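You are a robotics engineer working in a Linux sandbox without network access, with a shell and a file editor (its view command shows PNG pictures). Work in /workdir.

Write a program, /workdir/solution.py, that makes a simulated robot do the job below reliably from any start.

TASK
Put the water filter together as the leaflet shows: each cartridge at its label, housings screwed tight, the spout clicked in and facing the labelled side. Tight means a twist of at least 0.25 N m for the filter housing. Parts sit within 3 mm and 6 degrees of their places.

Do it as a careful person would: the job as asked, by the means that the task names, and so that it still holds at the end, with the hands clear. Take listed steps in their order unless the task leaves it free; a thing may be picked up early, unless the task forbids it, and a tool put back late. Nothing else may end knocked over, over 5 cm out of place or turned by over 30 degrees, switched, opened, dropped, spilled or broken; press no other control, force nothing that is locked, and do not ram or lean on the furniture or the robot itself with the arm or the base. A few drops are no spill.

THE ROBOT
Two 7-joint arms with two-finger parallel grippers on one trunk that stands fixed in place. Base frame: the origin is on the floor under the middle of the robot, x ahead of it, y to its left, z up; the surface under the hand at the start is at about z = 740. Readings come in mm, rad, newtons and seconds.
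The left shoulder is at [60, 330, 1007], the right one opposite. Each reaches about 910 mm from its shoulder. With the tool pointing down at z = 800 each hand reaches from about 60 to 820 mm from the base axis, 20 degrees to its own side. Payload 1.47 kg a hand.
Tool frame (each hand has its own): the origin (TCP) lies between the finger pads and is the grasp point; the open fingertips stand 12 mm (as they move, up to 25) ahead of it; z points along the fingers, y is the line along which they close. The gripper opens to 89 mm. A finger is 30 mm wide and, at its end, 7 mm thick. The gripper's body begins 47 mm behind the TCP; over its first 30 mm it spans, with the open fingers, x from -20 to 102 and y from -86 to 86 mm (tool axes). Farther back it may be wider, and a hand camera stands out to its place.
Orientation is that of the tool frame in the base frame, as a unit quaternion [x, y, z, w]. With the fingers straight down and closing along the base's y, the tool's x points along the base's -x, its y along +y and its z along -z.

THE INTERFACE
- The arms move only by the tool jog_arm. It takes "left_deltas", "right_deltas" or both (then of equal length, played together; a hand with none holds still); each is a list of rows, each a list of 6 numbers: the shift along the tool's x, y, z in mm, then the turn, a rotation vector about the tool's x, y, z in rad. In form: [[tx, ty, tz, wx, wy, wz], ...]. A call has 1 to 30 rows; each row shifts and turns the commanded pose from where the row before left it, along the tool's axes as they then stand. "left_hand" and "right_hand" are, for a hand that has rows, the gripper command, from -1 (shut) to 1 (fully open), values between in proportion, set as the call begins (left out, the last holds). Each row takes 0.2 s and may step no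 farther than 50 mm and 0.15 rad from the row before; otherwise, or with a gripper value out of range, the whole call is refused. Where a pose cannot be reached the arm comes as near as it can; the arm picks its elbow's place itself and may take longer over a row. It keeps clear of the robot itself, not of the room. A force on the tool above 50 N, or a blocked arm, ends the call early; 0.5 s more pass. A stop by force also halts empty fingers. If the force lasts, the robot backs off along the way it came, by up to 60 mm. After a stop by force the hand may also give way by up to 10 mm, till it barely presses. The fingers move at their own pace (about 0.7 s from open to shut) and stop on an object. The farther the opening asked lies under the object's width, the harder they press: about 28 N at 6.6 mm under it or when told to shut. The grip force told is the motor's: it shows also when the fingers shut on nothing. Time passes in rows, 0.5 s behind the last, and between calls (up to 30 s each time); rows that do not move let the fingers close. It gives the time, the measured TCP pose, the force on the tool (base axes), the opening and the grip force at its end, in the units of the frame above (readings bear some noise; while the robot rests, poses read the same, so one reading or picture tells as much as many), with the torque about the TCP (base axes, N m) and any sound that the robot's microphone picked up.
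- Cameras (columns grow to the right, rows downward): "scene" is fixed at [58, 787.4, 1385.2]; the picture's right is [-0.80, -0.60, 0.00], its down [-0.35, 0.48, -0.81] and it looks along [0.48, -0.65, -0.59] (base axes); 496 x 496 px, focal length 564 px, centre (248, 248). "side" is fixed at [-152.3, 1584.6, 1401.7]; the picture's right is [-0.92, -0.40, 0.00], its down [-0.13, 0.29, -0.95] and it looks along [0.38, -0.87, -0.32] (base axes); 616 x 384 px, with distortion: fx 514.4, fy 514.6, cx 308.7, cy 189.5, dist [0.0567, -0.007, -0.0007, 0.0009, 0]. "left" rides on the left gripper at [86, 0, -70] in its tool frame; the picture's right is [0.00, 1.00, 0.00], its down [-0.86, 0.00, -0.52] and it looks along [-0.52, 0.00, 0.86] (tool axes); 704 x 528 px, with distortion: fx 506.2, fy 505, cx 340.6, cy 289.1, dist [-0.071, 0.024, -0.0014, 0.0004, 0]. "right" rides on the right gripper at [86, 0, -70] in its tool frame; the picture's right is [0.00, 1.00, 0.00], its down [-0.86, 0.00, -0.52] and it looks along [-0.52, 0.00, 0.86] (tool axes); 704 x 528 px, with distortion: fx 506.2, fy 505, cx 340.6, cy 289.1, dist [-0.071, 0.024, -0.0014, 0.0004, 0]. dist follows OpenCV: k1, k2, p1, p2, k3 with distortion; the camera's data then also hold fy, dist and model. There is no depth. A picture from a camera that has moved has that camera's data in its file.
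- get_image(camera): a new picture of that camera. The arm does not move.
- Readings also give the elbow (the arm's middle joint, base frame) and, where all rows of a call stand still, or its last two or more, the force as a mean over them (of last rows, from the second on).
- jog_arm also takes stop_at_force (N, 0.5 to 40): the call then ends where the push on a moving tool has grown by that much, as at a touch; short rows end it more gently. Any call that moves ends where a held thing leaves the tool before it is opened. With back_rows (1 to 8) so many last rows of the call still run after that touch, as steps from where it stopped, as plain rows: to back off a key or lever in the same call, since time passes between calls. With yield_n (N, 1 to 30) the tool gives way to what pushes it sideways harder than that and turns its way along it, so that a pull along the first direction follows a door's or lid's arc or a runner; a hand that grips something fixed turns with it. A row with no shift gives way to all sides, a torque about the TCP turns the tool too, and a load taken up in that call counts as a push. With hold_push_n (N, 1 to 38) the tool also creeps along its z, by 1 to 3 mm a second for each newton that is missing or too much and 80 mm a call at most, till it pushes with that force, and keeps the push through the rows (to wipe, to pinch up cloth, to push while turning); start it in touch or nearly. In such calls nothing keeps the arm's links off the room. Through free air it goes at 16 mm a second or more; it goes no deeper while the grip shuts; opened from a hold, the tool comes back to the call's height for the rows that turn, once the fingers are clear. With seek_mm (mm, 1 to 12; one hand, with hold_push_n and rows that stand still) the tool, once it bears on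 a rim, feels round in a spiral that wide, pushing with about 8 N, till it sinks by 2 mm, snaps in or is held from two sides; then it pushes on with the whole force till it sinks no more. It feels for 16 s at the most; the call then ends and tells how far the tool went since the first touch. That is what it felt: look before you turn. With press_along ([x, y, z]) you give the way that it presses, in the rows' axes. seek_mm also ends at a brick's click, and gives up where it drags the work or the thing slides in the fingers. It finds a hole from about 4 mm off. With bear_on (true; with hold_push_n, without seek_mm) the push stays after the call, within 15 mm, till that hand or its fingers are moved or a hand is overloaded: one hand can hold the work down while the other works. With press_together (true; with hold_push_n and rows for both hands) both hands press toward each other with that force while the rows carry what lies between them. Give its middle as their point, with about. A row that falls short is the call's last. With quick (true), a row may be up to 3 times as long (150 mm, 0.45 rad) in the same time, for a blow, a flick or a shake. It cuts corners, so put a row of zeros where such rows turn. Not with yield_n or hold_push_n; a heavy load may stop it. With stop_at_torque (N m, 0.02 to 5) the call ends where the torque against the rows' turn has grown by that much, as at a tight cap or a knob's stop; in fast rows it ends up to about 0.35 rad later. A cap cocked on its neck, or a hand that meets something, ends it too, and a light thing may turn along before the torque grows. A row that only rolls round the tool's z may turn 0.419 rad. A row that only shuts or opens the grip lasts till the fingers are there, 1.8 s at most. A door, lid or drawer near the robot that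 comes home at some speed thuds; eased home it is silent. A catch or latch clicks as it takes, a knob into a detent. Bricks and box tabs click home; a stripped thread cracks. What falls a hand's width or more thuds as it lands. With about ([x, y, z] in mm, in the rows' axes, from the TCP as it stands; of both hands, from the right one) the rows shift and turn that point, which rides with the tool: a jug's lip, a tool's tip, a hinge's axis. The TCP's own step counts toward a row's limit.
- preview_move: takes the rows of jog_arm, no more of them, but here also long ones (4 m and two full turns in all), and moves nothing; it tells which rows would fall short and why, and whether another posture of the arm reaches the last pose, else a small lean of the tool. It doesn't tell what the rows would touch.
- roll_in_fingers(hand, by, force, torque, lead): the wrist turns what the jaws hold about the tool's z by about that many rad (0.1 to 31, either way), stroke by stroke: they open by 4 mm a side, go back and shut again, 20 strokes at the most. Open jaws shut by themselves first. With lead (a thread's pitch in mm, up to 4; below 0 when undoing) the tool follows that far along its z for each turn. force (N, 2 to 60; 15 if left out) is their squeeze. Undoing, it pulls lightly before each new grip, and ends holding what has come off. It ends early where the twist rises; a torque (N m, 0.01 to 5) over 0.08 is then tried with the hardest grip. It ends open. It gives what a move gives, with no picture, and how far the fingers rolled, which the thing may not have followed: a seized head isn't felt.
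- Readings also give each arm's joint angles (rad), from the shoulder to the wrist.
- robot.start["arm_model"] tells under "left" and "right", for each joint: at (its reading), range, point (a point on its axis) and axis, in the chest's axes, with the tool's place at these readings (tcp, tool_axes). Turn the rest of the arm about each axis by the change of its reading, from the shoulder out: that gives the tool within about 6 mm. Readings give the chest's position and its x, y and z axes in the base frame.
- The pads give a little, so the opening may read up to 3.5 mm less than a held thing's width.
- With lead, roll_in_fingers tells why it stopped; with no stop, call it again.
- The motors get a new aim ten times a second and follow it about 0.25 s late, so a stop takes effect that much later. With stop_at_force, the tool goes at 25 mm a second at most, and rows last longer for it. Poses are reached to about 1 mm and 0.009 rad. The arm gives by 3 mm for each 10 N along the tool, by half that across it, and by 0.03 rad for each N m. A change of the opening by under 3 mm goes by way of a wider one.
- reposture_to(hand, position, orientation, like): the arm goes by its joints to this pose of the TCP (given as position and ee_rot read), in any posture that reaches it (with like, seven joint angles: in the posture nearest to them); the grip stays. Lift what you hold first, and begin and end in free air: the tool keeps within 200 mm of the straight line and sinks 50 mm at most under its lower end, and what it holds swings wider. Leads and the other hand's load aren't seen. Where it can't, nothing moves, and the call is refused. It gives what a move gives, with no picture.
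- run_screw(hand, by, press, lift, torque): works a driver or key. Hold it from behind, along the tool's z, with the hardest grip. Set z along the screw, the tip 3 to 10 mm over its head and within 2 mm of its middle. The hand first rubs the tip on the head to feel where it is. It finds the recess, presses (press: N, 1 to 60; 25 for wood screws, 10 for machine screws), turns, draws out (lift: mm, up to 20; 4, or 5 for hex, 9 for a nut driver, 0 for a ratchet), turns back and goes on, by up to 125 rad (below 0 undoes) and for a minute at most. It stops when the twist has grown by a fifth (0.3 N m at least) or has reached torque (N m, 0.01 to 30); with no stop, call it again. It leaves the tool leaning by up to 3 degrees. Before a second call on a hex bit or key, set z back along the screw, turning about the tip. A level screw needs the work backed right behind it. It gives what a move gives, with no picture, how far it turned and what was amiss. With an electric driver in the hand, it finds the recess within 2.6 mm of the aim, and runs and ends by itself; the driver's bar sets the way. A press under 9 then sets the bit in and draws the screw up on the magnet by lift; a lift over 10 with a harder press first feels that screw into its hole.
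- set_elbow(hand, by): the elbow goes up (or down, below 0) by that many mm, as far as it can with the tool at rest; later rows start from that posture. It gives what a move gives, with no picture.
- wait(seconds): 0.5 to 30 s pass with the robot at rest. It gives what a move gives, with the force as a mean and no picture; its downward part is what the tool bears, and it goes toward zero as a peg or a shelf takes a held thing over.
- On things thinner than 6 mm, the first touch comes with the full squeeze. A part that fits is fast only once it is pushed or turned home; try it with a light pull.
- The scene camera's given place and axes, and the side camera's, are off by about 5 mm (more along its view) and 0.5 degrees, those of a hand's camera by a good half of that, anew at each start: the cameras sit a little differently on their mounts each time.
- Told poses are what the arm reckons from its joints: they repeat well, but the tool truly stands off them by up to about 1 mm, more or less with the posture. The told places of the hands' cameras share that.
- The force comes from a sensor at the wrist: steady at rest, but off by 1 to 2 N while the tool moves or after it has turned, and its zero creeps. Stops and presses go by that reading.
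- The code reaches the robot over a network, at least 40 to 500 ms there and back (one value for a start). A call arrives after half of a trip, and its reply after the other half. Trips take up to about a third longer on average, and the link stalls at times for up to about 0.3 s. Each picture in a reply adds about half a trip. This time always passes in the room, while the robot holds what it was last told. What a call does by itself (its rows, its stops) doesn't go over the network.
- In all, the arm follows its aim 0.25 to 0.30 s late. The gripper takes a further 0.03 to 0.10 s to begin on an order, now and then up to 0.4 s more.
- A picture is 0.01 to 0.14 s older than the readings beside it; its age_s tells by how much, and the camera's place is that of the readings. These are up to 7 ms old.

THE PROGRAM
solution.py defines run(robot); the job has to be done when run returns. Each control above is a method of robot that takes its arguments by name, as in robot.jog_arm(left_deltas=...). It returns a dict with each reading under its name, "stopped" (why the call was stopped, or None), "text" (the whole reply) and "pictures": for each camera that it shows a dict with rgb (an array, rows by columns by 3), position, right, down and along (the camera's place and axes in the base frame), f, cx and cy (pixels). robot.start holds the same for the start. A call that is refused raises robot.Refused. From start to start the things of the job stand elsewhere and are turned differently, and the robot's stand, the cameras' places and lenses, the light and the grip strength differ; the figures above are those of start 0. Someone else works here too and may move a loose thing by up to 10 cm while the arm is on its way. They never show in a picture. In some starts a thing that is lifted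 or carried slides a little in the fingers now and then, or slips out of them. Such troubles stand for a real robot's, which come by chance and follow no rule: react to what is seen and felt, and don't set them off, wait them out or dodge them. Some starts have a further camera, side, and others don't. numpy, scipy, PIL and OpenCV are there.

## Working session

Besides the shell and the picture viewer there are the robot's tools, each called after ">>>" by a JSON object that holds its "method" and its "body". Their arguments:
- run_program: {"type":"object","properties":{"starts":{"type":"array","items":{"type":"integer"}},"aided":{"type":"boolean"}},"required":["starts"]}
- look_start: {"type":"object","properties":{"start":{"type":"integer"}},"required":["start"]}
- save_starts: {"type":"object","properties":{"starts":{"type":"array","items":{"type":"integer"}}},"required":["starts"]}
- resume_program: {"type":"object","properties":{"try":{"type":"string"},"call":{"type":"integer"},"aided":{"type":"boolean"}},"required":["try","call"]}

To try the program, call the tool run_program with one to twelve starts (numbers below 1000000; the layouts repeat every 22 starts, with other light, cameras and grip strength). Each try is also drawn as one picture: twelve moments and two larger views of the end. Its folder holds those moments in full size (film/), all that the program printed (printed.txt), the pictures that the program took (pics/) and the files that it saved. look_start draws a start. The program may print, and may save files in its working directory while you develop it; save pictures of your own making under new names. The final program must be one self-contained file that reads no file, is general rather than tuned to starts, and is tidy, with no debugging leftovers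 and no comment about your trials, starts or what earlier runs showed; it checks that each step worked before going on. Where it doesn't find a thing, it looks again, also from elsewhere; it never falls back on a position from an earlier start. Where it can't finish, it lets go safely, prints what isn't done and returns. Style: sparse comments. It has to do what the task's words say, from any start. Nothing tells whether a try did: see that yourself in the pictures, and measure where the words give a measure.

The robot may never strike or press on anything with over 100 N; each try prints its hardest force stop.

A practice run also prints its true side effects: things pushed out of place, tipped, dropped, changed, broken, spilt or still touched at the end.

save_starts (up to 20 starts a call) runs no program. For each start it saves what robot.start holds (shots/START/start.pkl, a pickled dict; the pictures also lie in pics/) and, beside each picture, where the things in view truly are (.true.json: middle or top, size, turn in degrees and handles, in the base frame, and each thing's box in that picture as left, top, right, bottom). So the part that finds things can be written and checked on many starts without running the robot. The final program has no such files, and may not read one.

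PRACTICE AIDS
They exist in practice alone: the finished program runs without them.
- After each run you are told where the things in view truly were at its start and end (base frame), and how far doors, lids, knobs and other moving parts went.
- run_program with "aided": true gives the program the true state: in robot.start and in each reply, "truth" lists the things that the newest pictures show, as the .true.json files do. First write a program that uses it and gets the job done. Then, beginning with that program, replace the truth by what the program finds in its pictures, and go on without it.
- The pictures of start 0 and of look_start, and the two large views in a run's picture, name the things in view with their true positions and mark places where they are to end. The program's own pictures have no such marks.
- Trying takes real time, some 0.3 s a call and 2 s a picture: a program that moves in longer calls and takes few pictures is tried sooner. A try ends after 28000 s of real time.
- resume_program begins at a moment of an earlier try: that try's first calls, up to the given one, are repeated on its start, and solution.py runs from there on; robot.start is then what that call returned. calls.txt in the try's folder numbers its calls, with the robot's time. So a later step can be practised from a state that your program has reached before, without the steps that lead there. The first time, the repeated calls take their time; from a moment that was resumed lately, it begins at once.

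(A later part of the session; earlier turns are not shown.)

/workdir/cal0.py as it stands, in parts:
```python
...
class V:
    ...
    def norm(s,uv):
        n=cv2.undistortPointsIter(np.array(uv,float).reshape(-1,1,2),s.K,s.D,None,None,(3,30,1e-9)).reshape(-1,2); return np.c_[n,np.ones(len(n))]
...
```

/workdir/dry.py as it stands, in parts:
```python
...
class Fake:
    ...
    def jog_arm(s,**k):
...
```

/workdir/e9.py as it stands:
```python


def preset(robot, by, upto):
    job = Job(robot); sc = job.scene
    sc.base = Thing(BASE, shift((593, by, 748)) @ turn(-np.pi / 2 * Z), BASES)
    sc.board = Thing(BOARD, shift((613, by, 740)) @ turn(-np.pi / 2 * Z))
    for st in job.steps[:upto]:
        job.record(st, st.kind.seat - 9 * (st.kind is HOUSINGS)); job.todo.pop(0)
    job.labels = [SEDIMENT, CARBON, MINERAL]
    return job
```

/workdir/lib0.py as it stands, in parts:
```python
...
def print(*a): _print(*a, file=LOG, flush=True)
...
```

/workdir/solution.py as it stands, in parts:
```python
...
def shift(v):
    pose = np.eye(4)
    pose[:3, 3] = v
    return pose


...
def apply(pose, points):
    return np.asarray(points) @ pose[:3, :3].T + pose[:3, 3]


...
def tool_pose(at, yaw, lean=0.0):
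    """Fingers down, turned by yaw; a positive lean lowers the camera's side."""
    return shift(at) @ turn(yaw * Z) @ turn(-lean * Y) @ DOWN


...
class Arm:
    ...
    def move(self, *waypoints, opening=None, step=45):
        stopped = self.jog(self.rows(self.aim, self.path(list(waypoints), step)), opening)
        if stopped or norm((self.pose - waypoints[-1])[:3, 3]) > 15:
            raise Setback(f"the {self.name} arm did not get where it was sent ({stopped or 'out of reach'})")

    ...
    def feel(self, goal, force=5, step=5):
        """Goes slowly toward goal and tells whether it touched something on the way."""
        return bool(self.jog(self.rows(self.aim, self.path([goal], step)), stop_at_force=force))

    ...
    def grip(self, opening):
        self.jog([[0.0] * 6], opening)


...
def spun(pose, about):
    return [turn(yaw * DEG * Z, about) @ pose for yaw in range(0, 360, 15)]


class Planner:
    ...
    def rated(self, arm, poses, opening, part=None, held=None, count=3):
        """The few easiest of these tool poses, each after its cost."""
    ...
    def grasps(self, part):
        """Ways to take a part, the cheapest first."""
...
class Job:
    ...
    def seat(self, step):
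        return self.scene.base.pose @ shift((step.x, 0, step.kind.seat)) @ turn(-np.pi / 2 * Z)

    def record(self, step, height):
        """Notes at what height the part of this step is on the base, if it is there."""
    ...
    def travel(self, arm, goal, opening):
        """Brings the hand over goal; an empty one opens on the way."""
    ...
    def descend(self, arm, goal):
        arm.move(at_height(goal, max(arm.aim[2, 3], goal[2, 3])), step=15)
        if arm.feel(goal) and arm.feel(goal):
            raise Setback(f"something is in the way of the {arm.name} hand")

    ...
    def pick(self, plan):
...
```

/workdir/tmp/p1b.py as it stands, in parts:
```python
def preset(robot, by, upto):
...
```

>>> {"method": "run_program", "body": {"starts": [126,127,128,129,130,131,132,133]}}

```text
start 126: the program ran to its end; ended at 1059 s after 401 calls; force stops 0; side effects: none; picture: runs/040_start126/film.png
truly, at the start (base frame, mm): housing seal middle [718.0, 165.0, 758.0], turned -90.0 degrees; sediment cartridge middle [391.0, 326.0, 792.0], turned -144.0 degrees; cartridge bung middle [554.0, 355.0, 763.0], turned 145.0 degrees; housing seal middle [718.0, 65.0, 758.0], turned -90.0 degrees; carbon cartridge middle [495.0, 493.0, 800.0], turned 6.0 degrees; cartridge bung middle [691.0, 252.0, 763.0], turned -5.0 degrees; housing seal middle [718.0, -35.0, 758.0], turned -90.0 degrees; mineral cartridge middle [508.0, 280.0, 800.0], turned -90.0 degrees; cartridge bung middle [352.0, 131.0, 755.0], turned 57.0 degrees; filter housing middle [461.0, -230.0, 820.0], turned 116.0 degrees; filter housing middle [546.0, -355.0, 820.0], turned -44.0 degrees; filter housing middle [621.0, -183.0, 820.0], turned -123.0 degrees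; filter spout middle [710.0, -248.0, 852.0], turned -160.0 degrees; filter base middle [593.0, 65.0, 783.0], turned -90.0 degrees; prep board middle [613.0, 65.0, 757.0], turned -90.0 degrees
truly, at the end (base frame, mm): housing seal middle [594.0, 175.0, 783.0], turned -126.0 degrees; sediment cartridge middle [594.0, 175.0, 851.0], turned 171.0 degrees; cartridge bung middle [593.0, 90.0, 907.0], turned 114.0 degrees; housing seal middle [593.0, 90.0, 783.0], turned 171.0 degrees; carbon cartridge middle [593.0, 90.0, 851.0], turned -85.0 degrees; cartridge bung middle [594.0, 175.0, 907.0], turned -4.0 degrees; housing seal middle [593.0, 5.0, 783.0], turned -24.0 degrees; mineral cartridge middle [593.0, 5.0, 851.0], turned -166.0 degrees; cartridge bung middle [593.0, 5.0, 907.0], turned 27.0 degrees; filter housing middle [593.0, 90.0, 857.0], turned -155.0 degrees; filter housing middle [593.0, 5.0, 857.0], turned -54.0 degrees; filter housing middle [594.0, 175.0, 857.0], turned -128.0 degrees; filter spout middle [556.0, -60.0, 883.0], turned -90.0 degrees; filter base middle [593.0, 65.0, 783.0], turned -90.0 degrees; prep board middle [613.0, 65.0, 757.0], turned -90.0 degrees; leaflet middle [883.0, 65.0, 873.0], turned -90.0 degrees
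The filter is assembled.

start 127: the program ran to its end; ended at 1161 s after 410 calls; force stops 0; side effects: none; picture: runs/040_start127/film.png
truly, at the start (base frame, mm): housing seal middle [718.0, 165.0, 758.0], turned -90.0 degrees; sediment cartridge middle [524.0, 402.0, 800.0], turned 54.0 degrees; cartridge bung middle [708.0, 251.0, 763.0], turned 22.0 degrees; housing seal middle [718.0, 65.0, 758.0], turned -90.0 degrees; carbon cartridge middle [385.0, 529.0, 760.0], turned 63.0 degrees; cartridge bung middle [389.0, 263.0, 755.0], turned -145.0 degrees; housing seal middle [718.0, -35.0, 758.0], turned -90.0 degrees; mineral cartridge middle [391.0, 349.0, 792.0], turned -180.0 degrees; cartridge bung middle [620.0, 369.0, 763.0], turned -144.0 degrees; filter housing middle [480.0, -112.0, 820.0], turned 136.0 degrees; filter housing middle [505.0, -250.0, 820.0], turned -117.0 degrees; filter housing middle [633.0, -156.0, 820.0], turned -95.0 degrees; filter spout middle [710.0, -248.0, 852.0], turned -160.0 degrees; filter base middle [593.0, 65.0, 783.0], turned -90.0 degrees; prep board middle [613.0, 65.0, 757.0], turned -90.0 degrees
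truly, at the end (base frame, mm): housing seal middle [592.0, 175.0, 783.0], turned -121.0 degrees; sediment cartridge middle [593.0, 175.0, 851.0], turned 24.0 degrees; cartridge bung middle [592.0, 90.0, 907.0], turned 8.0 degrees; housing seal middle [593.0, 90.0, 783.0], turned 175.0 degrees; carbon cartridge middle [593.0, 90.0, 851.0], turned 90.0 degrees; cartridge bung middle [593.0, 5.0, 907.0], turned -178.0 degrees; housing seal middle [593.0, 5.0, 783.0], turned -129.0 degrees; mineral cartridge middle [593.0, 5.0, 851.0], turned 105.0 degrees; cartridge bung middle [592.0, 175.0, 907.0], turned -158.0 degrees; filter housing middle [593.0, 175.0, 857.0], turned -107.0 degrees; filter housing middle [593.0, 90.0, 857.0], turned -154.0 degrees; filter housing middle [593.0, 5.0, 857.0], turned -74.0 degrees; filter spout middle [557.0, -60.0, 883.0], turned -90.0 degrees; filter base middle [593.0, 65.0, 783.0], turned -90.0 degrees; prep board middle [613.0, 65.0, 757.0], turned -90.0 degrees; leaflet middle [883.0, 65.0, 873.0], turned -90.0 degrees
The filter is assembled.

start 128: the program ran to its end; ended at 938 s after 381 calls; force stops 0; side effects: none; picture: runs/040_start128/film.png
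truly, at the start (base frame, mm): housing seal middle [718.0, 215.0, 758.0], turned -90.0 degrees; sediment cartridge middle [316.0, 441.0, 792.0], turned -20.0 degrees; cartridge bung middle [478.0, 265.0, 763.0], turned -149.0 degrees; housing seal middle [718.0, 115.0, 758.0], turned -90.0 degrees; carbon cartridge middle [509.0, 539.0, 800.0], turned -126.0 degrees; cartridge bung middle [499.0, 407.0, 763.0], turned -148.0 degrees; housing seal middle [718.0, 15.0, 758.0], turned -90.0 degrees; mineral cartridge middle [323.0, 270.0, 792.0], turned -160.0 degrees; cartridge bung middle [588.0, 431.0, 763.0], turned 127.0 degrees; filter housing middle [469.0, -23.0, 820.0], turned 17.0 degrees; filter housing middle [567.0, -198.0, 820.0], turned -127.0 degrees; filter housing middle [634.0, -88.0, 820.0], turned 12.0 degrees; filter spout middle [710.0, -198.0, 852.0], turned -160.0 degrees; filter base middle [593.0, 115.0, 783.0], turned -90.0 degrees; prep board middle [613.0, 115.0, 757.0], turned -90.0 degrees
truly, at the end (base frame, mm): housing seal middle [593.0, 225.0, 783.0], turned -171.0 degrees; sediment cartridge middle [593.0, 225.0, 851.0], turned -65.0 degrees; cartridge bung middle [593.0, 55.0, 907.0], turned 150.0 degrees; housing seal middle [593.0, 140.0, 783.0], turned -155.0 degrees; carbon cartridge middle [593.0, 140.0, 851.0], turned 129.0 degrees; cartridge bung middle [593.0, 140.0, 907.0], turned -178.0 degrees; housing seal middle [592.0, 55.0, 783.0], turned 144.0 degrees; mineral cartridge middle [593.0, 55.0, 851.0], turned -175.0 degrees; cartridge bung middle [593.0, 225.0, 907.0], turned 98.0 degrees; filter housing middle [593.0, 225.0, 857.0], turned 100.0 degrees; filter housing middle [593.0, 55.0, 857.0], turned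 -45.0 degrees; filter housing middle [593.0, 140.0, 857.0], turned 50.0 degrees; filter spout middle [557.0, -9.0, 883.0], turned -90.0 degrees; filter base middle [593.0, 115.0, 783.0], turned -90.0 degrees; prep board middle [613.0, 115.0, 757.0], turned -90.0 degrees; leaflet middle [883.0, 115.0, 873.0], turned -90.0 degrees
The filter is assembled.

start 129: the program ran to its end; ended at 1252 s after 514 calls; force stops 0; side effects: none; picture: runs/040_start129/film.png
truly, at the start (base frame, mm): housing seal middle [718.0, 165.0, 758.0], turned -90.0 degrees; sediment cartridge middle [366.0, 325.0, 760.0], turned -99.0 degrees; cartridge bung middle [463.0, 380.0, 763.0], turned 98.0 degrees; housing seal middle [718.0, 65.0, 758.0], turned -90.0 degrees; carbon cartridge middle [465.0, 464.0, 800.0], turned -30.0 degrees; cartridge bung middle [576.0, 470.0, 763.0], turned 119.0 degrees; housing seal middle [718.0, -35.0, 758.0], turned -90.0 degrees; mineral cartridge middle [495.0, 178.0, 800.0], turned 30.0 degrees; cartridge bung middle [697.0, 440.0, 763.0], turned -34.0 degrees; filter housing middle [527.0, -198.0, 820.0], turned 56.0 degrees; filter housing middle [613.0, -294.0, 820.0], turned 104.0 degrees; filter housing middle [643.0, -165.0, 820.0], turned -90.0 degrees; filter spout middle [710.0, -248.0, 852.0], turned -160.0 degrees; filter base middle [593.0, 65.0, 783.0], turned -90.0 degrees; prep board middle [613.0, 65.0, 757.0], turned -90.0 degrees
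truly, at the end (base frame, mm): housing seal middle [593.0, 175.0, 783.0], turned -85.0 degrees; sediment cartridge middle [593.0, 175.0, 851.0], turned -180.0 degrees; cartridge bung middle [593.0, 5.0, 907.0], turned 82.0 degrees; housing seal middle [593.0, 90.0, 783.0], turned 175.0 degrees; carbon cartridge middle [593.0, 90.0, 851.0], turned -127.0 degrees; cartridge bung middle [593.0, 90.0, 907.0], turned 74.0 degrees; housing seal middle [593.0, 5.0, 783.0], turned -100.0 degrees; mineral cartridge middle [593.0, 5.0, 851.0], turned -180.0 degrees; cartridge bung middle [593.0, 175.0, 907.0], turned -63.0 degrees; filter housing middle [593.0, 90.0, 857.0], turned 153.0 degrees; filter housing middle [593.0, 5.0, 857.0], turned 167.0 degrees; filter housing middle [593.0, 175.0, 857.0], turned -149.0 degrees; filter spout middle [557.0, -60.0, 883.0], turned -90.0 degrees; filter base middle [593.0, 65.0, 783.0], turned -90.0 degrees; prep board middle [613.0, 65.0, 757.0], turned -90.0 degrees; leaflet middle [883.0, 65.0, 873.0], turned -90.0 degrees
carbon cartridge at place 2: the left arm did not get where it was sent (stopped in row 14 (left hand): the held thing left the tool; the commanded pose is now the measured one)
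The filter is assembled.

start 130: the program ran to its end; ended at 1154 s after 444 calls; force stops 0; side effects: none; picture: runs/040_start130/film.png
truly, at the start (base frame, mm): housing seal middle [718.0, 215.0, 758.0], turned -90.0 degrees; sediment cartridge middle [364.0, 414.0, 792.0], turned -129.0 degrees; cartridge bung middle [553.0, 527.0, 763.0], turned 155.0 degrees; housing seal middle [718.0, 115.0, 758.0], turned -90.0 degrees; carbon cartridge middle [443.0, 604.0, 792.0], turned 87.0 degrees; cartridge bung middle [571.0, 439.0, 763.0], turned -18.0 degrees; housing seal middle [718.0, 15.0, 758.0], turned -90.0 degrees; mineral cartridge middle [397.0, 322.0, 792.0], turned -73.0 degrees; cartridge bung middle [627.0, 649.0, 755.0], turned 13.0 degrees; filter housing middle [463.0, -82.0, 820.0], turned 156.0 degrees; filter housing middle [621.0, -213.0, 820.0], turned 38.0 degrees; filter housing middle [643.0, -115.0, 820.0], turned -90.0 degrees; filter spout middle [710.0, -198.0, 852.0], turned -160.0 degrees; filter base middle [593.0, 115.0, 783.0], turned -90.0 degrees; prep board middle [613.0, 115.0, 757.0], turned -90.0 degrees
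truly, at the end (base frame, mm): housing seal middle [593.0, 226.0, 783.0], turned -36.0 degrees; sediment cartridge middle [593.0, 226.0, 851.0], turned 142.0 degrees; cartridge bung middle [594.0, 140.0, 907.0], turned 125.0 degrees; housing seal middle [593.0, 140.0, 783.0], turned -170.0 degrees; carbon cartridge middle [593.0, 140.0, 851.0], turned -18.0 degrees; cartridge bung middle [594.0, 55.0, 907.0], turned -62.0 degrees; housing seal middle [593.0, 56.0, 783.0], turned -25.0 degrees; mineral cartridge middle [593.0, 55.0, 851.0], turned -149.0 degrees; cartridge bung middle [593.0, 226.0, 907.0], turned -30.0 degrees; filter housing middle [593.0, 140.0, 857.0], turned 147.0 degrees; filter housing middle [593.0, 55.0, 857.0], turned 45.0 degrees; filter housing middle [593.0, 225.0, 857.0], turned -128.0 degrees; filter spout middle [557.0, -10.0, 883.0], turned -90.0 degrees; filter base middle [593.0, 115.0, 783.0], turned -90.0 degrees; prep board middle [613.0, 115.0, 757.0], turned -90.0 degrees; leaflet middle [883.0, 115.0, 873.0], turned -90.0 degrees
The filter is assembled.

start 131: the program ran to its end; ended at 1101 s after 423 calls; force stops 0; side effects: none; picture: runs/040_start131/film.png
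truly, at the start (base frame, mm): housing seal middle [718.0, 265.0, 758.0], turned -90.0 degrees; sediment cartridge middle [587.0, 497.0, 800.0], turned -32.0 degrees; cartridge bung middle [595.0, 592.0, 763.0], turned 115.0 degrees; housing seal middle [718.0, 165.0, 758.0], turned -90.0 degrees; carbon cartridge middle [527.0, 681.0, 792.0], turned 60.0 degrees; cartridge bung middle [360.0, 266.0, 755.0], turned 55.0 degrees; housing seal middle [718.0, 65.0, 758.0], turned -90.0 degrees; mineral cartridge middle [374.0, 411.0, 760.0], turned -92.0 degrees; cartridge bung middle [527.0, 526.0, 763.0], turned -180.0 degrees; filter housing middle [536.0, -93.0, 820.0], turned -91.0 degrees; filter housing middle [618.0, -177.0, 820.0], turned -110.0 degrees; filter housing middle [643.0, -65.0, 820.0], turned -90.0 degrees; filter spout middle [710.0, -148.0, 852.0], turned -160.0 degrees; filter base middle [593.0, 165.0, 783.0], turned -90.0 degrees
truly, at the end (base frame, mm): housing seal middle [592.0, 275.0, 783.0], turned -12.0 degrees; sediment cartridge middle [593.0, 275.0, 851.0], turned -16.0 degrees; cartridge bung middle [592.0, 105.0, 907.0], turned 55.0 degrees; housing seal middle [592.0, 190.0, 783.0], turned -154.0 degrees; carbon cartridge middle [592.0, 190.0, 851.0], turned -45.0 degrees; cartridge bung middle [592.0, 190.0, 907.0], turned 53.0 degrees; housing seal middle [593.0, 105.0, 783.0], turned -39.0 degrees; mineral cartridge middle [593.0, 105.0, 851.0], turned 90.0 degrees; cartridge bung middle [592.0, 275.0, 907.0], turned 150.0 degrees; filter housing middle [592.0, 275.0, 857.0], turned -10.0 degrees; filter housing middle [593.0, 105.0, 857.0], turned -43.0 degrees; filter housing middle [593.0, 190.0, 857.0], turned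 23.0 degrees; filter spout middle [556.0, 40.0, 883.0], turned -90.0 degrees; filter base middle [593.0, 165.0, 783.0], turned -90.0 degrees; prep board middle [613.0, 165.0, 757.0], turned -90.0 degrees; leaflet middle [883.0, 165.0, 873.0], turned -90.0 degrees
The filter is assembled.

start 132: the program ran to its end; ended at 1216 s after 478 calls; force stops 0; side effects: none; picture: runs/040_start132/film.png
truly, at the start (base frame, mm): housing seal middle [718.0, 215.0, 758.0], turned -90.0 degrees; sediment cartridge middle [581.0, 413.0, 800.0], turned -54.0 degrees; cartridge bung middle [735.0, 326.0, 763.0], turned 126.0 degrees; housing seal middle [718.0, 115.0, 758.0], turned -90.0 degrees; carbon cartridge middle [379.0, 422.0, 760.0], turned 89.0 degrees; cartridge bung middle [440.0, 507.0, 755.0], turned -57.0 degrees; housing seal middle [718.0, 15.0, 758.0], turned -90.0 degrees; mineral cartridge middle [538.0, 333.0, 800.0], turned -113.0 degrees; cartridge bung middle [672.0, 412.0, 763.0], turned -19.0 degrees; filter housing middle [380.0, -70.0, 770.0], turned 90.0 degrees; filter housing middle [557.0, -215.0, 820.0], turned -131.0 degrees; filter housing middle [616.0, -103.0, 820.0], turned 82.0 degrees; filter spout middle [710.0, -198.0, 852.0], turned -160.0 degrees; filter base middle [593.0, 115.0, 783.0], turned -90.0 degrees
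truly, at the end (base frame, mm): housing seal middle [593.0, 225.0, 783.0], turned -163.0 degrees; sediment cartridge middle [593.0, 225.0, 851.0], turned -114.0 degrees; cartridge bung middle [593.0, 140.0, 907.0], turned 82.0 degrees; housing seal middle [593.0, 140.0, 783.0], turned -66.0 degrees; carbon cartridge middle [593.0, 139.0, 851.0], turned 61.0 degrees; cartridge bung middle [594.0, 55.0, 907.0], turned -117.0 degrees; housing seal middle [593.0, 55.0, 783.0], turned -9.0 degrees; mineral cartridge middle [593.0, 55.0, 851.0], turned -173.0 degrees; cartridge bung middle [593.0, 225.0, 907.0], turned -48.0 degrees; filter housing middle [593.0, 55.0, 857.0], turned 130.0 degrees; filter housing middle [593.0, 140.0, 857.0], turned -166.0 degrees; filter housing middle [593.0, 225.0, 857.0], turned 164.0 degrees; filter spout middle [557.0, -10.0, 883.0], turned -90.0 degrees; filter base middle [593.0, 115.0, 783.0], turned -90.0 degrees; prep board middle [613.0, 115.0, 757.0], turned -90.0 degrees; leaflet middle [883.0, 115.0, 873.0], turned -90.0 degrees
The filter is assembled.

start 133: the program ran to its end; ended at 1218 s after 504 calls; force stops 0; side effects: none; picture: runs/040_start133/film.png
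truly, at the start (base frame, mm): housing seal middle [718.0, 165.0, 758.0], turned -90.0 degrees; sediment cartridge middle [341.0, 369.0, 792.0], turned 127.0 degrees; cartridge bung middle [501.0, 1.0, 763.0], turned 98.0 degrees; housing seal middle [718.0, 65.0, 758.0], turned -90.0 degrees; carbon cartridge middle [348.0, 483.0, 792.0], turned 168.0 degrees; cartridge bung middle [642.0, 535.0, 755.0], turned 130.0 degrees; housing seal middle [718.0, -35.0, 758.0], turned -90.0 degrees; mineral cartridge middle [298.0, 150.0, 792.0], turned -135.0 degrees; cartridge bung middle [629.0, 377.0, 763.0], turned 82.0 degrees; filter housing middle [373.0, -217.0, 770.0], turned -89.0 degrees; filter housing middle [581.0, -296.0, 820.0], turned -170.0 degrees; filter housing middle [601.0, -173.0, 820.0], turned -15.0 degrees; filter spout middle [710.0, -248.0, 852.0], turned -160.0 degrees; filter base middle [593.0, 65.0, 783.0], turned -90.0 degrees; prep board middle [613.0, 65.0, 757.0], turned -90.0 degrees
truly, at the end (base frame, mm): housing seal middle [592.0, 176.0, 783.0], turned -87.0 degrees; sediment cartridge middle [593.0, 175.0, 851.0], turned 126.0 degrees; cartridge bung middle [593.0, 6.0, 907.0], turned 113.0 degrees; housing seal middle [593.0, 91.0, 783.0], turned 175.0 degrees; carbon cartridge middle [593.0, 90.0, 851.0], turned 63.0 degrees; cartridge bung middle [593.0, 175.0, 907.0], turned 100.0 degrees; housing seal middle [593.0, 5.0, 783.0], turned -36.0 degrees; mineral cartridge middle [593.0, 6.0, 851.0], turned 75.0 degrees; cartridge bung middle [593.0, 91.0, 907.0], turned 53.0 degrees; filter housing middle [593.0, 6.0, 857.0], turned -18.0 degrees; filter housing middle [593.0, 91.0, 857.0], turned 153.0 degrees; filter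 housing middle [593.0, 175.0, 857.0], turned -25.0 degrees; filter spout middle [557.0, -59.0, 883.0], turned -90.0 degrees; filter base middle [593.0, 66.0, 783.0], turned -90.0 degrees; prep board middle [613.0, 65.0, 757.0], turned -90.0 degrees; leaflet middle [883.0, 65.0, 873.0], turned -90.0 degrees
The filter is assembled.
```

>>> {"method": "run_program", "body": {"starts": [134,135,136,137,138,139,140,141]}}

```text
start 134: the program ran to its end; ended at 1311 s after 605 calls; force stops 0; side effects: none; picture: runs/041_start134/film.png
truly, at the start (base frame, mm): housing seal middle [718.0, 115.0, 758.0], turned -90.0 degrees; sediment cartridge middle [486.0, 403.0, 800.0], turned -4.0 degrees; cartridge bung middle [501.0, 29.0, 763.0], turned 131.0 degrees; housing seal middle [718.0, 15.0, 758.0], turned -90.0 degrees; carbon cartridge middle [591.0, 523.0, 792.0], turned -77.0 degrees; cartridge bung middle [751.0, 255.0, 763.0], turned -27.0 degrees; housing seal middle [718.0, -85.0, 758.0], turned -90.0 degrees; mineral cartridge middle [409.0, 224.0, 792.0], turned 170.0 degrees; cartridge bung middle [551.0, 396.0, 763.0], turned -7.0 degrees; filter housing middle [477.0, -108.0, 820.0], turned -113.0 degrees; filter housing middle [527.0, -343.0, 820.0], turned -179.0 degrees; filter housing middle [605.0, -228.0, 820.0], turned -153.0 degrees; filter spout middle [710.0, -298.0, 852.0], turned -160.0 degrees; filter base middle [593.0, 15.0, 783.0], turned -90.0 degrees; prep board middle [613.0, 15.0, 757.0], turned -90.0 degrees
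truly, at the end (base frame, mm): housing seal middle [593.0, 125.0, 783.0], turned -84.0 degrees; sediment cartridge middle [593.0, 125.0, 851.0], turned -27.0 degrees; cartridge bung middle [593.0, -45.0, 907.0], turned 26.0 degrees; housing seal middle [593.0, -45.0, 783.0], turned 148.0 degrees; carbon cartridge middle [593.0, 40.0, 851.0], turned -167.0 degrees; cartridge bung middle [593.0, 40.0, 907.0], turned -62.0 degrees; housing seal middle [593.0, 40.0, 783.0], turned -81.0 degrees; mineral cartridge middle [593.0, -45.0, 851.0], turned 95.0 degrees; cartridge bung middle [593.0, 125.0, 907.0], turned -37.0 degrees; filter housing middle [593.0, 125.0, 857.0], turned -15.0 degrees; filter housing middle [593.0, 40.0, 857.0], turned 161.0 degrees; filter housing middle [593.0, -45.0, 857.0], turned -128.0 degrees; filter spout middle [557.0, -110.0, 883.0], turned -90.0 degrees; filter base middle [593.0, 15.0, 783.0], turned -90.0 degrees; prep board middle [613.0, 15.0, 757.0], turned -90.0 degrees; leaflet middle [883.0, 15.0, 873.0], turned -90.0 degrees
sediment cartridge at place 1: the left arm did not get where it was sent (stopped in row 6 (left hand): the held thing left the tool; the commanded pose is now the measured one)
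sediment cartridge at place 1: the left arm did not get where it was sent (stopped in row 15 (left hand): the held thing left the tool; the commanded pose is now the measured one)
bung at place 2: the bung is not properly in the fingers
housing at place 3: the right arm did not get where it was sent (stopped in row 6 (right hand): the held thing left the tool; the commanded pose is now the measured one)
The filter is assembled.

start 135: the program ran to its end; ended at 1542 s after 701 calls; force stops 0; side effects: none; picture: runs/041_start135/film.png
truly, at the start (base frame, mm): housing seal middle [718.0, 265.0, 758.0], turned -90.0 degrees; sediment cartridge middle [352.0, 450.0, 792.0], turned -124.0 degrees; cartridge bung middle [528.0, 488.0, 763.0], turned -64.0 degrees; housing seal middle [718.0, 165.0, 758.0], turned -90.0 degrees; carbon cartridge middle [508.0, 592.0, 800.0], turned -74.0 degrees; cartridge bung middle [488.0, 255.0, 763.0], turned -35.0 degrees; housing seal middle [718.0, 65.0, 758.0], turned -90.0 degrees; mineral cartridge middle [539.0, 399.0, 800.0], turned -70.0 degrees; cartridge bung middle [709.0, 435.0, 763.0], turned 92.0 degrees; filter housing middle [499.0, -92.0, 820.0], turned 170.0 degrees; filter housing middle [611.0, -217.0, 820.0], turned 105.0 degrees; filter housing middle [690.0, -31.0, 820.0], turned 167.0 degrees; filter spout middle [710.0, -148.0, 852.0], turned -160.0 degrees; filter base middle [593.0, 165.0, 783.0], turned -90.0 degrees; prep board middle [613.0, 165.0, 757.0], turned -90.0 degrees
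truly, at the end (base frame, mm): housing seal middle [593.0, 275.0, 783.0], turned 174.0 degrees; sediment cartridge middle [593.0, 275.0, 851.0], turned -154.0 degrees; cartridge bung middle [592.0, 190.0, 907.0], turned -99.0 degrees; housing seal middle [593.0, 190.0, 783.0], turned -167.0 degrees; carbon cartridge middle [593.0, 190.0, 851.0], turned -179.0 degrees; cartridge bung middle [592.0, 105.0, 907.0], turned -126.0 degrees; housing seal middle [593.0, 106.0, 783.0], turned -36.0 degrees; mineral cartridge middle [593.0, 105.0, 851.0], turned -164.0 degrees; cartridge bung middle [592.0, 275.0, 907.0], turned 77.0 degrees; filter housing middle [593.0, 275.0, 857.0], turned -133.0 degrees; filter housing middle [593.0, 190.0, 857.0], turned 143.0 degrees; filter housing middle [593.0, 105.0, 857.0], turned 145.0 degrees; filter spout middle [556.0, 41.0, 883.0], turned -90.0 degrees; filter base middle [593.0, 165.0, 783.0], turned -90.0 degrees; prep board middle [613.0, 165.0, 757.0], turned -90.0 degrees; leaflet middle [883.0, 165.0, 873.0], turned -90.0 degrees
mineral cartridge at place 3: the left arm did not get where it was sent (stopped in row 6 (left hand): the held thing left the tool; the commanded pose is now the measured one)
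mineral cartridge at place 3: the left arm did not get where it was sent (stopped in row 13 (left hand): the held thing left the tool; the commanded pose is now the measured one)
bung at place 2: the left arm did not get where it was sent (stopped in row 10 (left hand): the held thing left the tool; the commanded pose is now the measured one)
bung at place 2: the left arm did not get where it was sent (stopped in row 7 (left hand): the held thing left the tool; the commanded pose is now the measured one)
The filter is assembled.

start 136: the program ran to its end; ended at 975 s after 383 calls; force stops 0; side effects: none; picture: runs/041_start136/film.png
truly, at the start (base frame, mm): housing seal middle [718.0, 215.0, 758.0], turned -90.0 degrees; sediment cartridge middle [581.0, 404.0, 800.0], turned 117.0 degrees; cartridge bung middle [511.0, 233.0, 763.0], turned -17.0 degrees; housing seal middle [718.0, 115.0, 758.0], turned -90.0 degrees; carbon cartridge middle [348.0, 483.0, 792.0], turned 13.0 degrees; cartridge bung middle [384.0, 423.0, 755.0], turned -100.0 degrees; housing seal middle [718.0, 15.0, 758.0], turned -90.0 degrees; mineral cartridge middle [349.0, 275.0, 792.0], turned 75.0 degrees; cartridge bung middle [545.0, 319.0, 763.0], turned 96.0 degrees; filter housing middle [467.0, -3.0, 820.0], turned 171.0 degrees; filter housing middle [554.0, -201.0, 820.0], turned -70.0 degrees; filter housing middle [616.0, -102.0, 820.0], turned -13.0 degrees; filter spout middle [710.0, -198.0, 852.0], turned -160.0 degrees; filter base middle [593.0, 115.0, 783.0], turned -90.0 degrees; prep board middle [613.0, 115.0, 757.0], turned -90.0 degrees
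truly, at the end (base frame, mm): housing seal middle [593.0, 226.0, 783.0], turned -39.0 degrees; sediment cartridge middle [593.0, 226.0, 851.0], turned 88.0 degrees; cartridge bung middle [594.0, 56.0, 907.0], turned -32.0 degrees; housing seal middle [593.0, 140.0, 783.0], turned -140.0 degrees; carbon cartridge middle [593.0, 140.0, 851.0], turned -91.0 degrees; cartridge bung middle [593.0, 140.0, 907.0], turned -131.0 degrees; housing seal middle [593.0, 55.0, 783.0], turned 143.0 degrees; mineral cartridge middle [593.0, 55.0, 851.0], turned 45.0 degrees; cartridge bung middle [594.0, 226.0, 907.0], turned 96.0 degrees; filter housing middle [593.0, 226.0, 857.0], turned -91.0 degrees; filter housing middle [593.0, 56.0, 857.0], turned 11.0 degrees; filter housing middle [593.0, 141.0, 857.0], turned 129.0 degrees; filter spout middle [557.0, -9.0, 883.0], turned -90.0 degrees; filter base middle [593.0, 116.0, 783.0], turned -90.0 degrees; prep board middle [613.0, 115.0, 757.0], turned -90.0 degrees; leaflet middle [883.0, 115.0, 873.0], turned -90.0 degrees
The filter is assembled.

start 137: the program ran to its end; ended at 1037 s after 406 calls; force stops 0; side effects: none; picture: runs/041_start137/film.png
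truly, at the start (base frame, mm): housing seal middle [718.0, 165.0, 758.0], turned -90.0 degrees; sediment cartridge middle [357.0, 319.0, 792.0], turned 36.0 degrees; cartridge bung middle [469.0, 219.0, 763.0], turned 146.0 degrees; housing seal middle [718.0, 65.0, 758.0], turned -90.0 degrees; carbon cartridge middle [628.0, 560.0, 792.0], turned -45.0 degrees; cartridge bung middle [751.0, 228.0, 763.0], turned 95.0 degrees; housing seal middle [718.0, -35.0, 758.0], turned -90.0 degrees; mineral cartridge middle [462.0, 297.0, 800.0], turned -143.0 degrees; cartridge bung middle [687.0, 257.0, 763.0], turned -132.0 degrees; filter housing middle [350.0, -61.0, 812.0], turned 116.0 degrees; filter housing middle [563.0, -311.0, 820.0], turned -113.0 degrees; filter housing middle [622.0, -203.0, 820.0], turned -23.0 degrees; filter spout middle [710.0, -248.0, 852.0], turned -160.0 degrees; filter base middle [593.0, 65.0, 783.0], turned -90.0 degrees; prep board middle [613.0, 65.0, 757.0], turned -90.0 degrees
truly, at the end (base frame, mm): housing seal middle [593.0, 5.0, 783.0], turned -117.0 degrees; sediment cartridge middle [592.0, 175.0, 851.0], turned -9.0 degrees; cartridge bung middle [593.0, 5.0, 907.0], turned 116.0 degrees; housing seal middle [593.0, 175.0, 783.0], turned -26.0 degrees; carbon cartridge middle [593.0, 90.0, 851.0], turned -134.0 degrees; cartridge bung middle [593.0, 90.0, 907.0], turned 110.0 degrees; housing seal middle [592.0, 90.0, 783.0], turned -9.0 degrees; mineral cartridge middle [593.0, 5.0, 851.0], turned 142.0 degrees; cartridge bung middle [593.0, 175.0, 907.0], turned -132.0 degrees; filter housing middle [592.0, 175.0, 857.0], turned 151.0 degrees; filter housing middle [593.0, 90.0, 857.0], turned -147.0 degrees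; filter housing middle [593.0, 5.0, 857.0], turned 92.0 degrees; filter spout middle [557.0, -60.0, 883.0], turned -90.0 degrees; filter base middle [593.0, 65.0, 783.0], turned -90.0 degrees; prep board middle [613.0, 65.0, 757.0], turned -90.0 degrees; leaflet middle [883.0, 65.0, 873.0], turned -90.0 degrees
The filter is assembled.

start 138: the program ran to its end; ended at 1059 s after 447 calls; force stops 0; side effects: none; picture: runs/041_start138/film.png
truly, at the start (base frame, mm): housing seal middle [718.0, 165.0, 758.0], turned -90.0 degrees; sediment cartridge middle [366.0, 362.0, 760.0], turned 89.0 degrees; cartridge bung middle [647.0, 445.0, 763.0], turned 179.0 degrees; housing seal middle [718.0, 65.0, 758.0], turned -90.0 degrees; carbon cartridge middle [350.0, 432.0, 792.0], turned -77.0 degrees; cartridge bung middle [349.0, 73.0, 755.0], turned -46.0 degrees; housing seal middle [718.0, -35.0, 758.0], turned -90.0 degrees; mineral cartridge middle [595.0, 293.0, 800.0], turned -141.0 degrees; cartridge bung middle [535.0, 467.0, 763.0], turned 76.0 degrees; filter housing middle [497.0, -236.0, 820.0], turned 89.0 degrees; filter housing middle [625.0, -293.0, 820.0], turned -172.0 degrees; filter housing middle [643.0, -165.0, 820.0], turned -90.0 degrees; filter spout middle [710.0, -248.0, 852.0], turned -160.0 degrees; filter base middle [593.0, 65.0, 783.0], turned -90.0 degrees; prep board middle [613.0, 65.0, 757.0], turned -90.0 degrees
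truly, at the end (base frame, mm): housing seal middle [593.0, 175.0, 783.0], turned -170.0 degrees; sediment cartridge middle [593.0, 175.0, 851.0], turned 121.0 degrees; cartridge bung middle [592.0, 176.0, 907.0], turned 149.0 degrees; housing seal middle [593.0, 90.0, 783.0], turned 171.0 degrees; carbon cartridge middle [593.0, 91.0, 851.0], turned -167.0 degrees; cartridge bung middle [593.0, 5.0, 907.0], turned -74.0 degrees; housing seal middle [593.0, 5.0, 783.0], turned -96.0 degrees; mineral cartridge middle [593.0, 5.0, 851.0], turned 99.0 degrees; cartridge bung middle [593.0, 91.0, 907.0], turned 31.0 degrees; filter housing middle [593.0, 90.0, 857.0], turned 36.0 degrees; filter housing middle [593.0, 175.0, 857.0], turned 13.0 degrees; filter housing middle [593.0, 5.0, 857.0], turned 35.0 degrees; filter spout middle [557.0, -59.0, 883.0], turned -90.0 degrees; filter base middle [593.0, 65.0, 783.0], turned -90.0 degrees; prep board middle [613.0, 65.0, 757.0], turned -90.0 degrees; leaflet middle [883.0, 65.0, 873.0], turned -90.0 degrees
The filter is assembled.

start 139: the program ran to its end; ended at 1146 s after 431 calls; force stops 0; side effects: none; picture: runs/041_start139/film.png
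truly, at the start (base frame, mm): housing seal middle [718.0, 65.0, 758.0], turned -90.0 degrees; sediment cartridge middle [354.0, 107.0, 792.0], turned -132.0 degrees; cartridge bung middle [615.0, 242.0, 763.0], turned 51.0 degrees; housing seal middle [718.0, -35.0, 758.0], turned -90.0 degrees; carbon cartridge middle [540.0, 261.0, 800.0], turned 140.0 degrees; cartridge bung middle [456.0, 2.0, 763.0], turned 168.0 degrees; housing seal middle [718.0, -135.0, 758.0], turned -90.0 degrees; mineral cartridge middle [494.0, 113.0, 800.0], turned -75.0 degrees; cartridge bung middle [394.0, 322.0, 755.0], turned -39.0 degrees; filter housing middle [458.0, -248.0, 820.0], turned -134.0 degrees; filter housing middle [583.0, -448.0, 820.0], turned -13.0 degrees; filter housing middle [643.0, -265.0, 820.0], turned -90.0 degrees; filter spout middle [710.0, -348.0, 852.0], turned -160.0 degrees; filter base middle [593.0, -35.0, 783.0], turned -90.0 degrees; prep board middle [613.0, -35.0, 757.0], turned -90.0 degrees
truly, at the end (base frame, mm): housing seal middle [592.0, 76.0, 783.0], turned -144.0 degrees; sediment cartridge middle [592.0, 75.0, 851.0], turned -116.0 degrees; cartridge bung middle [592.0, 75.0, 907.0], turned 37.0 degrees; housing seal middle [592.0, -95.0, 783.0], turned -155.0 degrees; carbon cartridge middle [592.0, -10.0, 851.0], turned 79.0 degrees; cartridge bung middle [592.0, -10.0, 907.0], turned 123.0 degrees; housing seal middle [592.0, -10.0, 783.0], turned -80.0 degrees; mineral cartridge middle [592.0, -94.0, 851.0], turned 91.0 degrees; cartridge bung middle [592.0, -95.0, 907.0], turned 157.0 degrees; filter housing middle [592.0, -10.0, 857.0], turned -142.0 degrees; filter housing middle [592.0, 75.0, 857.0], turned 98.0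 degrees; filter housing middle [593.0, -95.0, 857.0], turned 66.0 degrees; filter spout middle [557.0, -160.0, 883.0], turned -89.0 degrees; filter base middle [592.0, -35.0, 783.0], turned -90.0 degrees; prep board middle [613.0, -35.0, 757.0], turned -90.0 degrees; sugar pot middle [405.0, 717.0, 766.0], turned -125.0 degrees
The filter is assembled.

start 140: the program ran to its end; ended at 1262 s after 510 calls; force stops 0; side effects: none; picture: runs/041_start140/film.png
truly, at the start (base frame, mm): housing seal middle [718.0, 165.0, 758.0], turned -90.0 degrees; sediment cartridge middle [375.0, 315.0, 760.0], turned 90.0 degrees; cartridge bung middle [660.0, 416.0, 763.0], turned 178.0 degrees; housing seal middle [718.0, 65.0, 758.0], turned -90.0 degrees; carbon cartridge middle [529.0, 359.0, 800.0], turned 50.0 degrees; cartridge bung middle [729.0, 323.0, 763.0], turned -143.0 degrees; housing seal middle [718.0, -35.0, 758.0], turned -90.0 degrees; mineral cartridge middle [461.0, 210.0, 800.0], turned -166.0 degrees; cartridge bung middle [369.0, 446.0, 755.0], turned 137.0 degrees; filter housing middle [488.0, -213.0, 820.0], turned -4.0 degrees; filter housing middle [513.0, -334.0, 820.0], turned 26.0 degrees; filter housing middle [615.0, -187.0, 820.0], turned 15.0 degrees; filter spout middle [710.0, -248.0, 852.0], turned -160.0 degrees; filter base middle [593.0, 65.0, 783.0], turned -90.0 degrees; prep board middle [613.0, 65.0, 757.0], turned -90.0 degrees
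truly, at the end (base frame, mm): housing seal middle [592.0, 176.0, 783.0], turned -130.0 degrees; sediment cartridge middle [593.0, 175.0, 851.0], turned 135.0 degrees; cartridge bung middle [593.0, 91.0, 907.0], turned 133.0 degrees; housing seal middle [593.0, 90.0, 783.0], turned 179.0 degrees; carbon cartridge middle [593.0, 91.0, 851.0], turned -25.0 degrees; cartridge bung middle [593.0, 175.0, 907.0], turned -153.0 degrees; housing seal middle [593.0, 6.0, 783.0], turned -84.0 degrees; mineral cartridge middle [593.0, 6.0, 851.0], turned 90.0 degrees; cartridge bung middle [593.0, 6.0, 907.0], turned -17.0 degrees; filter housing middle [593.0, 5.0, 857.0], turned -39.0 degrees; filter housing middle [593.0, 90.0, 857.0], turned 137.0 degrees; filter housing middle [593.0, 175.0, 857.0], turned 5.0 degrees; filter spout middle [557.0, -59.0, 883.0], turned -90.0 degrees; filter base middle [593.0, 65.0, 783.0], turned -90.0 degrees; prep board middle [613.0, 65.0, 757.0], turned -90.0 degrees; leaflet middle [883.0, 65.0, 873.0], turned -90.0 degrees
bung at place 3: the left arm did not get where it was sent (stopped in row 30 (left hand): the held thing left the tool; the commanded pose is now the measured one)
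The filter is assembled.

start 141: the program ran to its end; ended at 1143 s after 401 calls; force stops 0; side effects: none; picture: runs/041_start141/film.png
truly, at the start (base frame, mm): housing seal middle [718.0, 165.0, 758.0], turned -90.0 degrees; sediment cartridge middle [546.0, 308.0, 800.0], turned -79.0 degrees; cartridge bung middle [454.0, 547.0, 755.0], turned 149.0 degrees; housing seal middle [718.0, 65.0, 758.0], turned -90.0 degrees; carbon cartridge middle [536.0, 429.0, 800.0], turned 16.0 degrees; cartridge bung middle [654.0, 373.0, 763.0], turned 30.0 degrees; housing seal middle [718.0, -35.0, 758.0], turned -90.0 degrees; mineral cartridge middle [409.0, 182.0, 792.0], turned 119.0 degrees; cartridge bung middle [648.0, 476.0, 763.0], turned 41.0 degrees; filter housing middle [474.0, -152.0, 820.0], turned -33.0 degrees; filter housing middle [555.0, -284.0, 820.0], turned -57.0 degrees; filter housing middle [605.0, -161.0, 820.0], turned -2.0 degrees; filter spout middle [710.0, -248.0, 852.0], turned -160.0 degrees; filter base middle [593.0, 65.0, 783.0], turned -90.0 degrees; prep board middle [613.0, 65.0, 757.0], turned -90.0 degrees
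truly, at the end (base frame, mm): housing seal middle [593.0, 175.0, 783.0], turned -171.0 degrees; sediment cartridge middle [593.0, 175.0, 851.0], turned -34.0 degrees; cartridge bung middle [593.0, 5.0, 907.0], turned 74.0 degrees; housing seal middle [593.0, 90.0, 783.0], turned 175.0 degrees; carbon cartridge middle [593.0, 90.0, 851.0], turned -74.0 degrees; cartridge bung middle [593.0, 89.0, 907.0], turned 0.0 degrees; housing seal middle [593.0, 5.0, 783.0], turned -20.0 degrees; mineral cartridge middle [593.0, 5.0, 851.0], turned -31.0 degrees; cartridge bung middle [593.0, 175.0, 907.0], turned 12.0 degrees; filter housing middle [593.0, 5.0, 857.0], turned 34.0 degrees; filter housing middle [593.0, 90.0, 857.0], turned -94.0 degrees; filter housing middle [593.0, 175.0, 857.0], turned 8.0 degrees; filter spout middle [557.0, -59.0, 883.0], turned -91.0 degrees; filter base middle [593.0, 65.0, 783.0], turned -90.0 degrees; prep board middle [613.0, 65.0, 757.0], turned -90.0 degrees; leaflet middle [883.0, 65.0, 873.0], turned -90.0 degrees
The filter is assembled.
```

View /workdir/runs/041_start135/film.png

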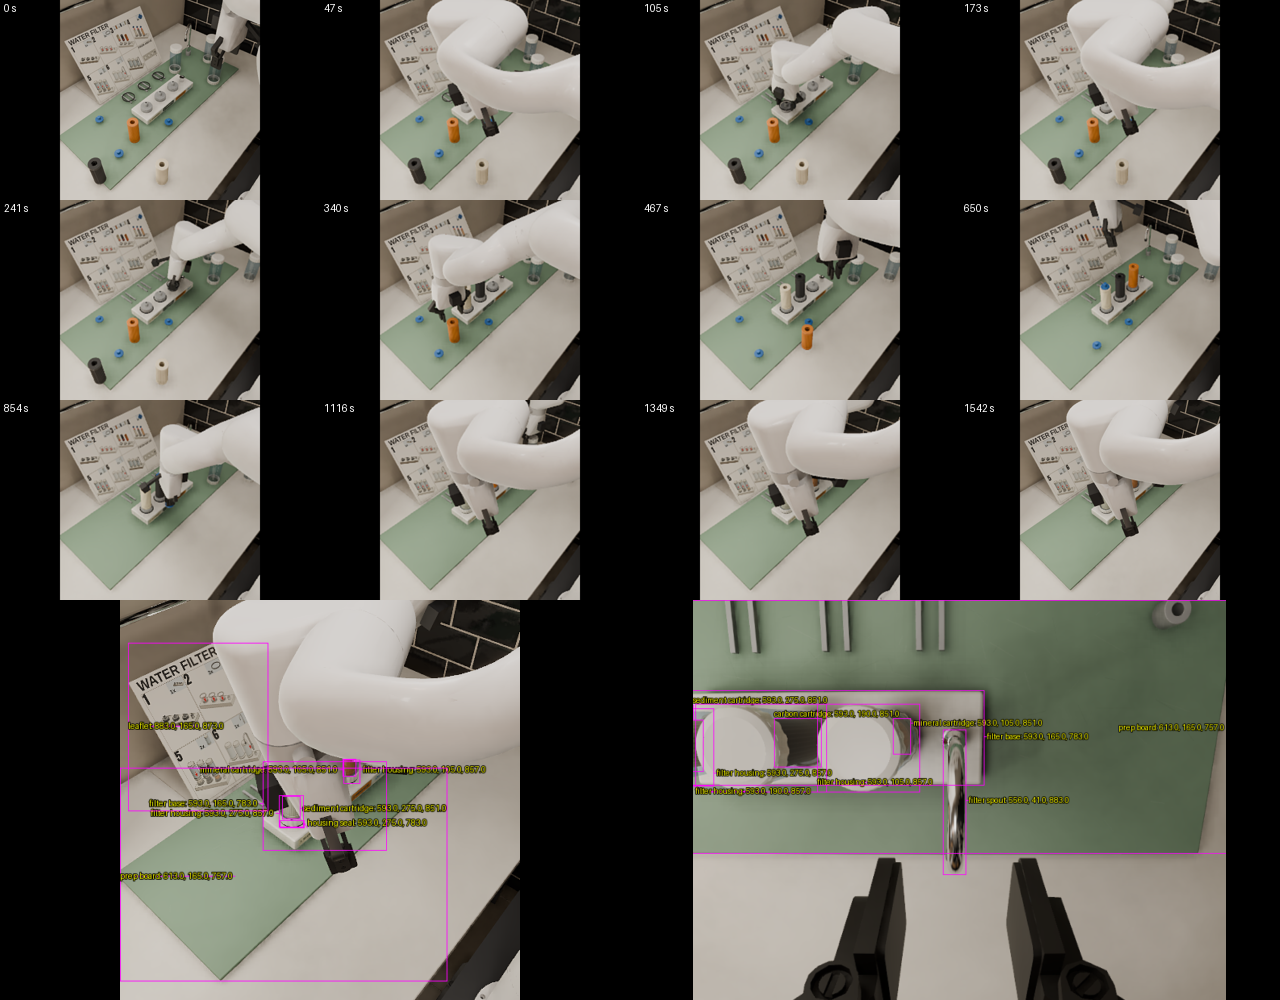

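```bash
cd /workdir; cmp solution.py tmp/solution_2030.py && cmp solution.py runs/041_start136/solution.py && echo saved; cat > tmp/p1.py <<'E'


def _run(robot):
    job = preset(robot, 115.5, 13)
    def truth(a, name, at):
        T = robot.get_image(camera=a.name)['truth']
        t = min((t for t in T if name in t['name']), key=lambda t: norm((t['centre'] - at)[:2]))
        return t['centre'], t['yaw'], t.get('tilt')
    for step in job.steps[9:12]:
        cap = apply(job.seat(step), 144 * Z)
        options = [(cost + norm(arm.aim[:3, 3] - cap) / 200, pose, arm) for arm in job.arms
                   for cost, pose in job.planner.rated(arm, spun(tool_pose(cap, 0), cap), 74)]
        _, pose, a = min(options, key=lambda o: o[0])
        job.travel(a, pose, 74); job.descend(a, shift(-9 * Z) @ pose)
        a.grip(0)
        m0 = robot.wait(seconds=0.5)[a.name + '_moment'][2]
        print(step, 'before', truth(a, 'filter housing', cap))
        M = []
        for i in range(25):
            a.reading = robot.jog_arm(**{a.name + '_deltas': [[0, 0, 0, 0, 0, 0.006]]})
            M.append(round(a.reading[a.name + '_moment'][2] - m0, 2))
            if abs(M[-1]) >= 0.3: break
        print('  twist', M, 'after', truth(a, 'filter housing', cap))
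        a.aim = a.pose
        a.grip(74); a.move(shift(60 * Z) @ a.aim, step=15)
    a = job.arms[1]; part = job.scene.spout; job.record(job.steps[-1], None); job.scene.loose.append(part)
    plan = [p for p in job.planner.grasps(part) if p.arm is a][0]
    job.pick(plan)
    for f in 2, 3, 4, 6, 9, 14:
        s = a.feel(shift(6 * Z) @ a.aim, f, 0.5)
        print('pull', f, s, [l for l in a.reading['text'].split('\n') if 'heard' in l], truth(a, 'spout', part.middle))
        if 'pop' in a.reading['text']: break
    a.grip(40)
E
cat e9.py tmp/p1.py > tmp/p1b.py; ./mk tmp/p1b.py; tail -1 runs/041_start136/calls.txt
```

```text
saved
383 974.5 s jog_arm
```

>>> {"method": "resume_program", "body": {"try": "041_start136", "call": 383, "aided": true}}

```text
start 136: the program crashed; ended at 1029 s after 36 calls; force stops 0; side effects: wf spout is still touched; picture: runs/042_start136/film.png
truly, at the start (base frame, mm): housing seal middle [718.0, 215.0, 758.0], turned -90.0 degrees; sediment cartridge middle [581.0, 404.0, 800.0], turned 117.0 degrees; cartridge bung middle [511.0, 233.0, 763.0], turned -17.0 degrees; housing seal middle [718.0, 115.0, 758.0], turned -90.0 degrees; carbon cartridge middle [348.0, 483.0, 792.0], turned 13.0 degrees; cartridge bung middle [384.0, 423.0, 755.0], turned -100.0 degrees; housing seal middle [718.0, 15.0, 758.0], turned -90.0 degrees; mineral cartridge middle [349.0, 275.0, 792.0], turned 75.0 degrees; cartridge bung middle [545.0, 319.0, 763.0], turned 96.0 degrees; filter housing middle [467.0, -3.0, 820.0], turned 171.0 degrees; filter housing middle [554.0, -201.0, 820.0], turned -70.0 degrees; filter housing middle [616.0, -102.0, 820.0], turned -13.0 degrees; filter spout middle [710.0, -198.0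, 852.0], turned -160.0 degrees; filter base middle [593.0, 115.0, 783.0], turned -90.0 degrees; prep board middle [613.0, 115.0, 757.0], turned -90.0 degrees
truly, at the end (base frame, mm): housing seal middle [593.0, 226.0, 783.0], turned -39.0 degrees; sediment cartridge middle [593.0, 226.0, 851.0], turned 88.0 degrees; cartridge bung middle [594.0, 56.0, 907.0], turned -32.0 degrees; housing seal middle [593.0, 140.0, 783.0], turned -141.0 degrees; carbon cartridge middle [593.0, 140.0, 851.0], turned -91.0 degrees; cartridge bung middle [593.0, 140.0, 907.0], turned -131.0 degrees; housing seal middle [593.0, 55.0, 783.0], turned 143.0 degrees; mineral cartridge middle [593.0, 55.0, 851.0], turned 45.0 degrees; cartridge bung middle [594.0, 226.0, 907.0], turned 96.0 degrees; filter housing middle [593.0, 226.0, 857.0], turned -91.0 degrees; filter housing middle [593.0, 56.0, 857.0], turned 11.0 degrees; filter housing middle [593.0, 141.0, 857.0], turned 129.0 degrees; filter spout middle [557.0, -9.0, 883.0], turned -90.0 degrees; filter base middle [593.0, 116.0, 783.0], turned -90.0 degrees; prep board middle [613.0, 115.0, 757.0], turned -90.0 degrees; leaflet middle [883.0, 115.0, 873.0], turned -90.0 degrees
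housing at place 1 before ([593.0, 226.0, 857.0], -91.0, 0)
  twist [0.25, 0.25, 0.69] after ([593.0, 226.0, 857.0], -91.0, 0)
housing at place 2 before ([593.0, 141.0, 857.0], 129.0, 0)
  twist [0.02, 0.04, 0.46] after ([593.0, 141.0, 857.0], 129.0, 0)
t 1029 cpu 2 calls 36 wall 102
Traceback (most recent call last):
  File "solution.py", line 2086, in run
    _run(_Robot(robot))
    ~~~~^^^^^^^^^^^^^^^
  File "solution.py", line 2113, in _run
    job.travel(a, pose, 74); job.descend(a, shift(-9 * Z) @ pose)
                             ~~~~~~~~~~~^^^^^^^^^^^^^^^^^^^^^^^^^
  File "solution.py", line 1534, in descend
    raise Setback(f"something is in the way of the {arm.name} hand")
<run_path>.Setback: something is in the way of the left hand
```

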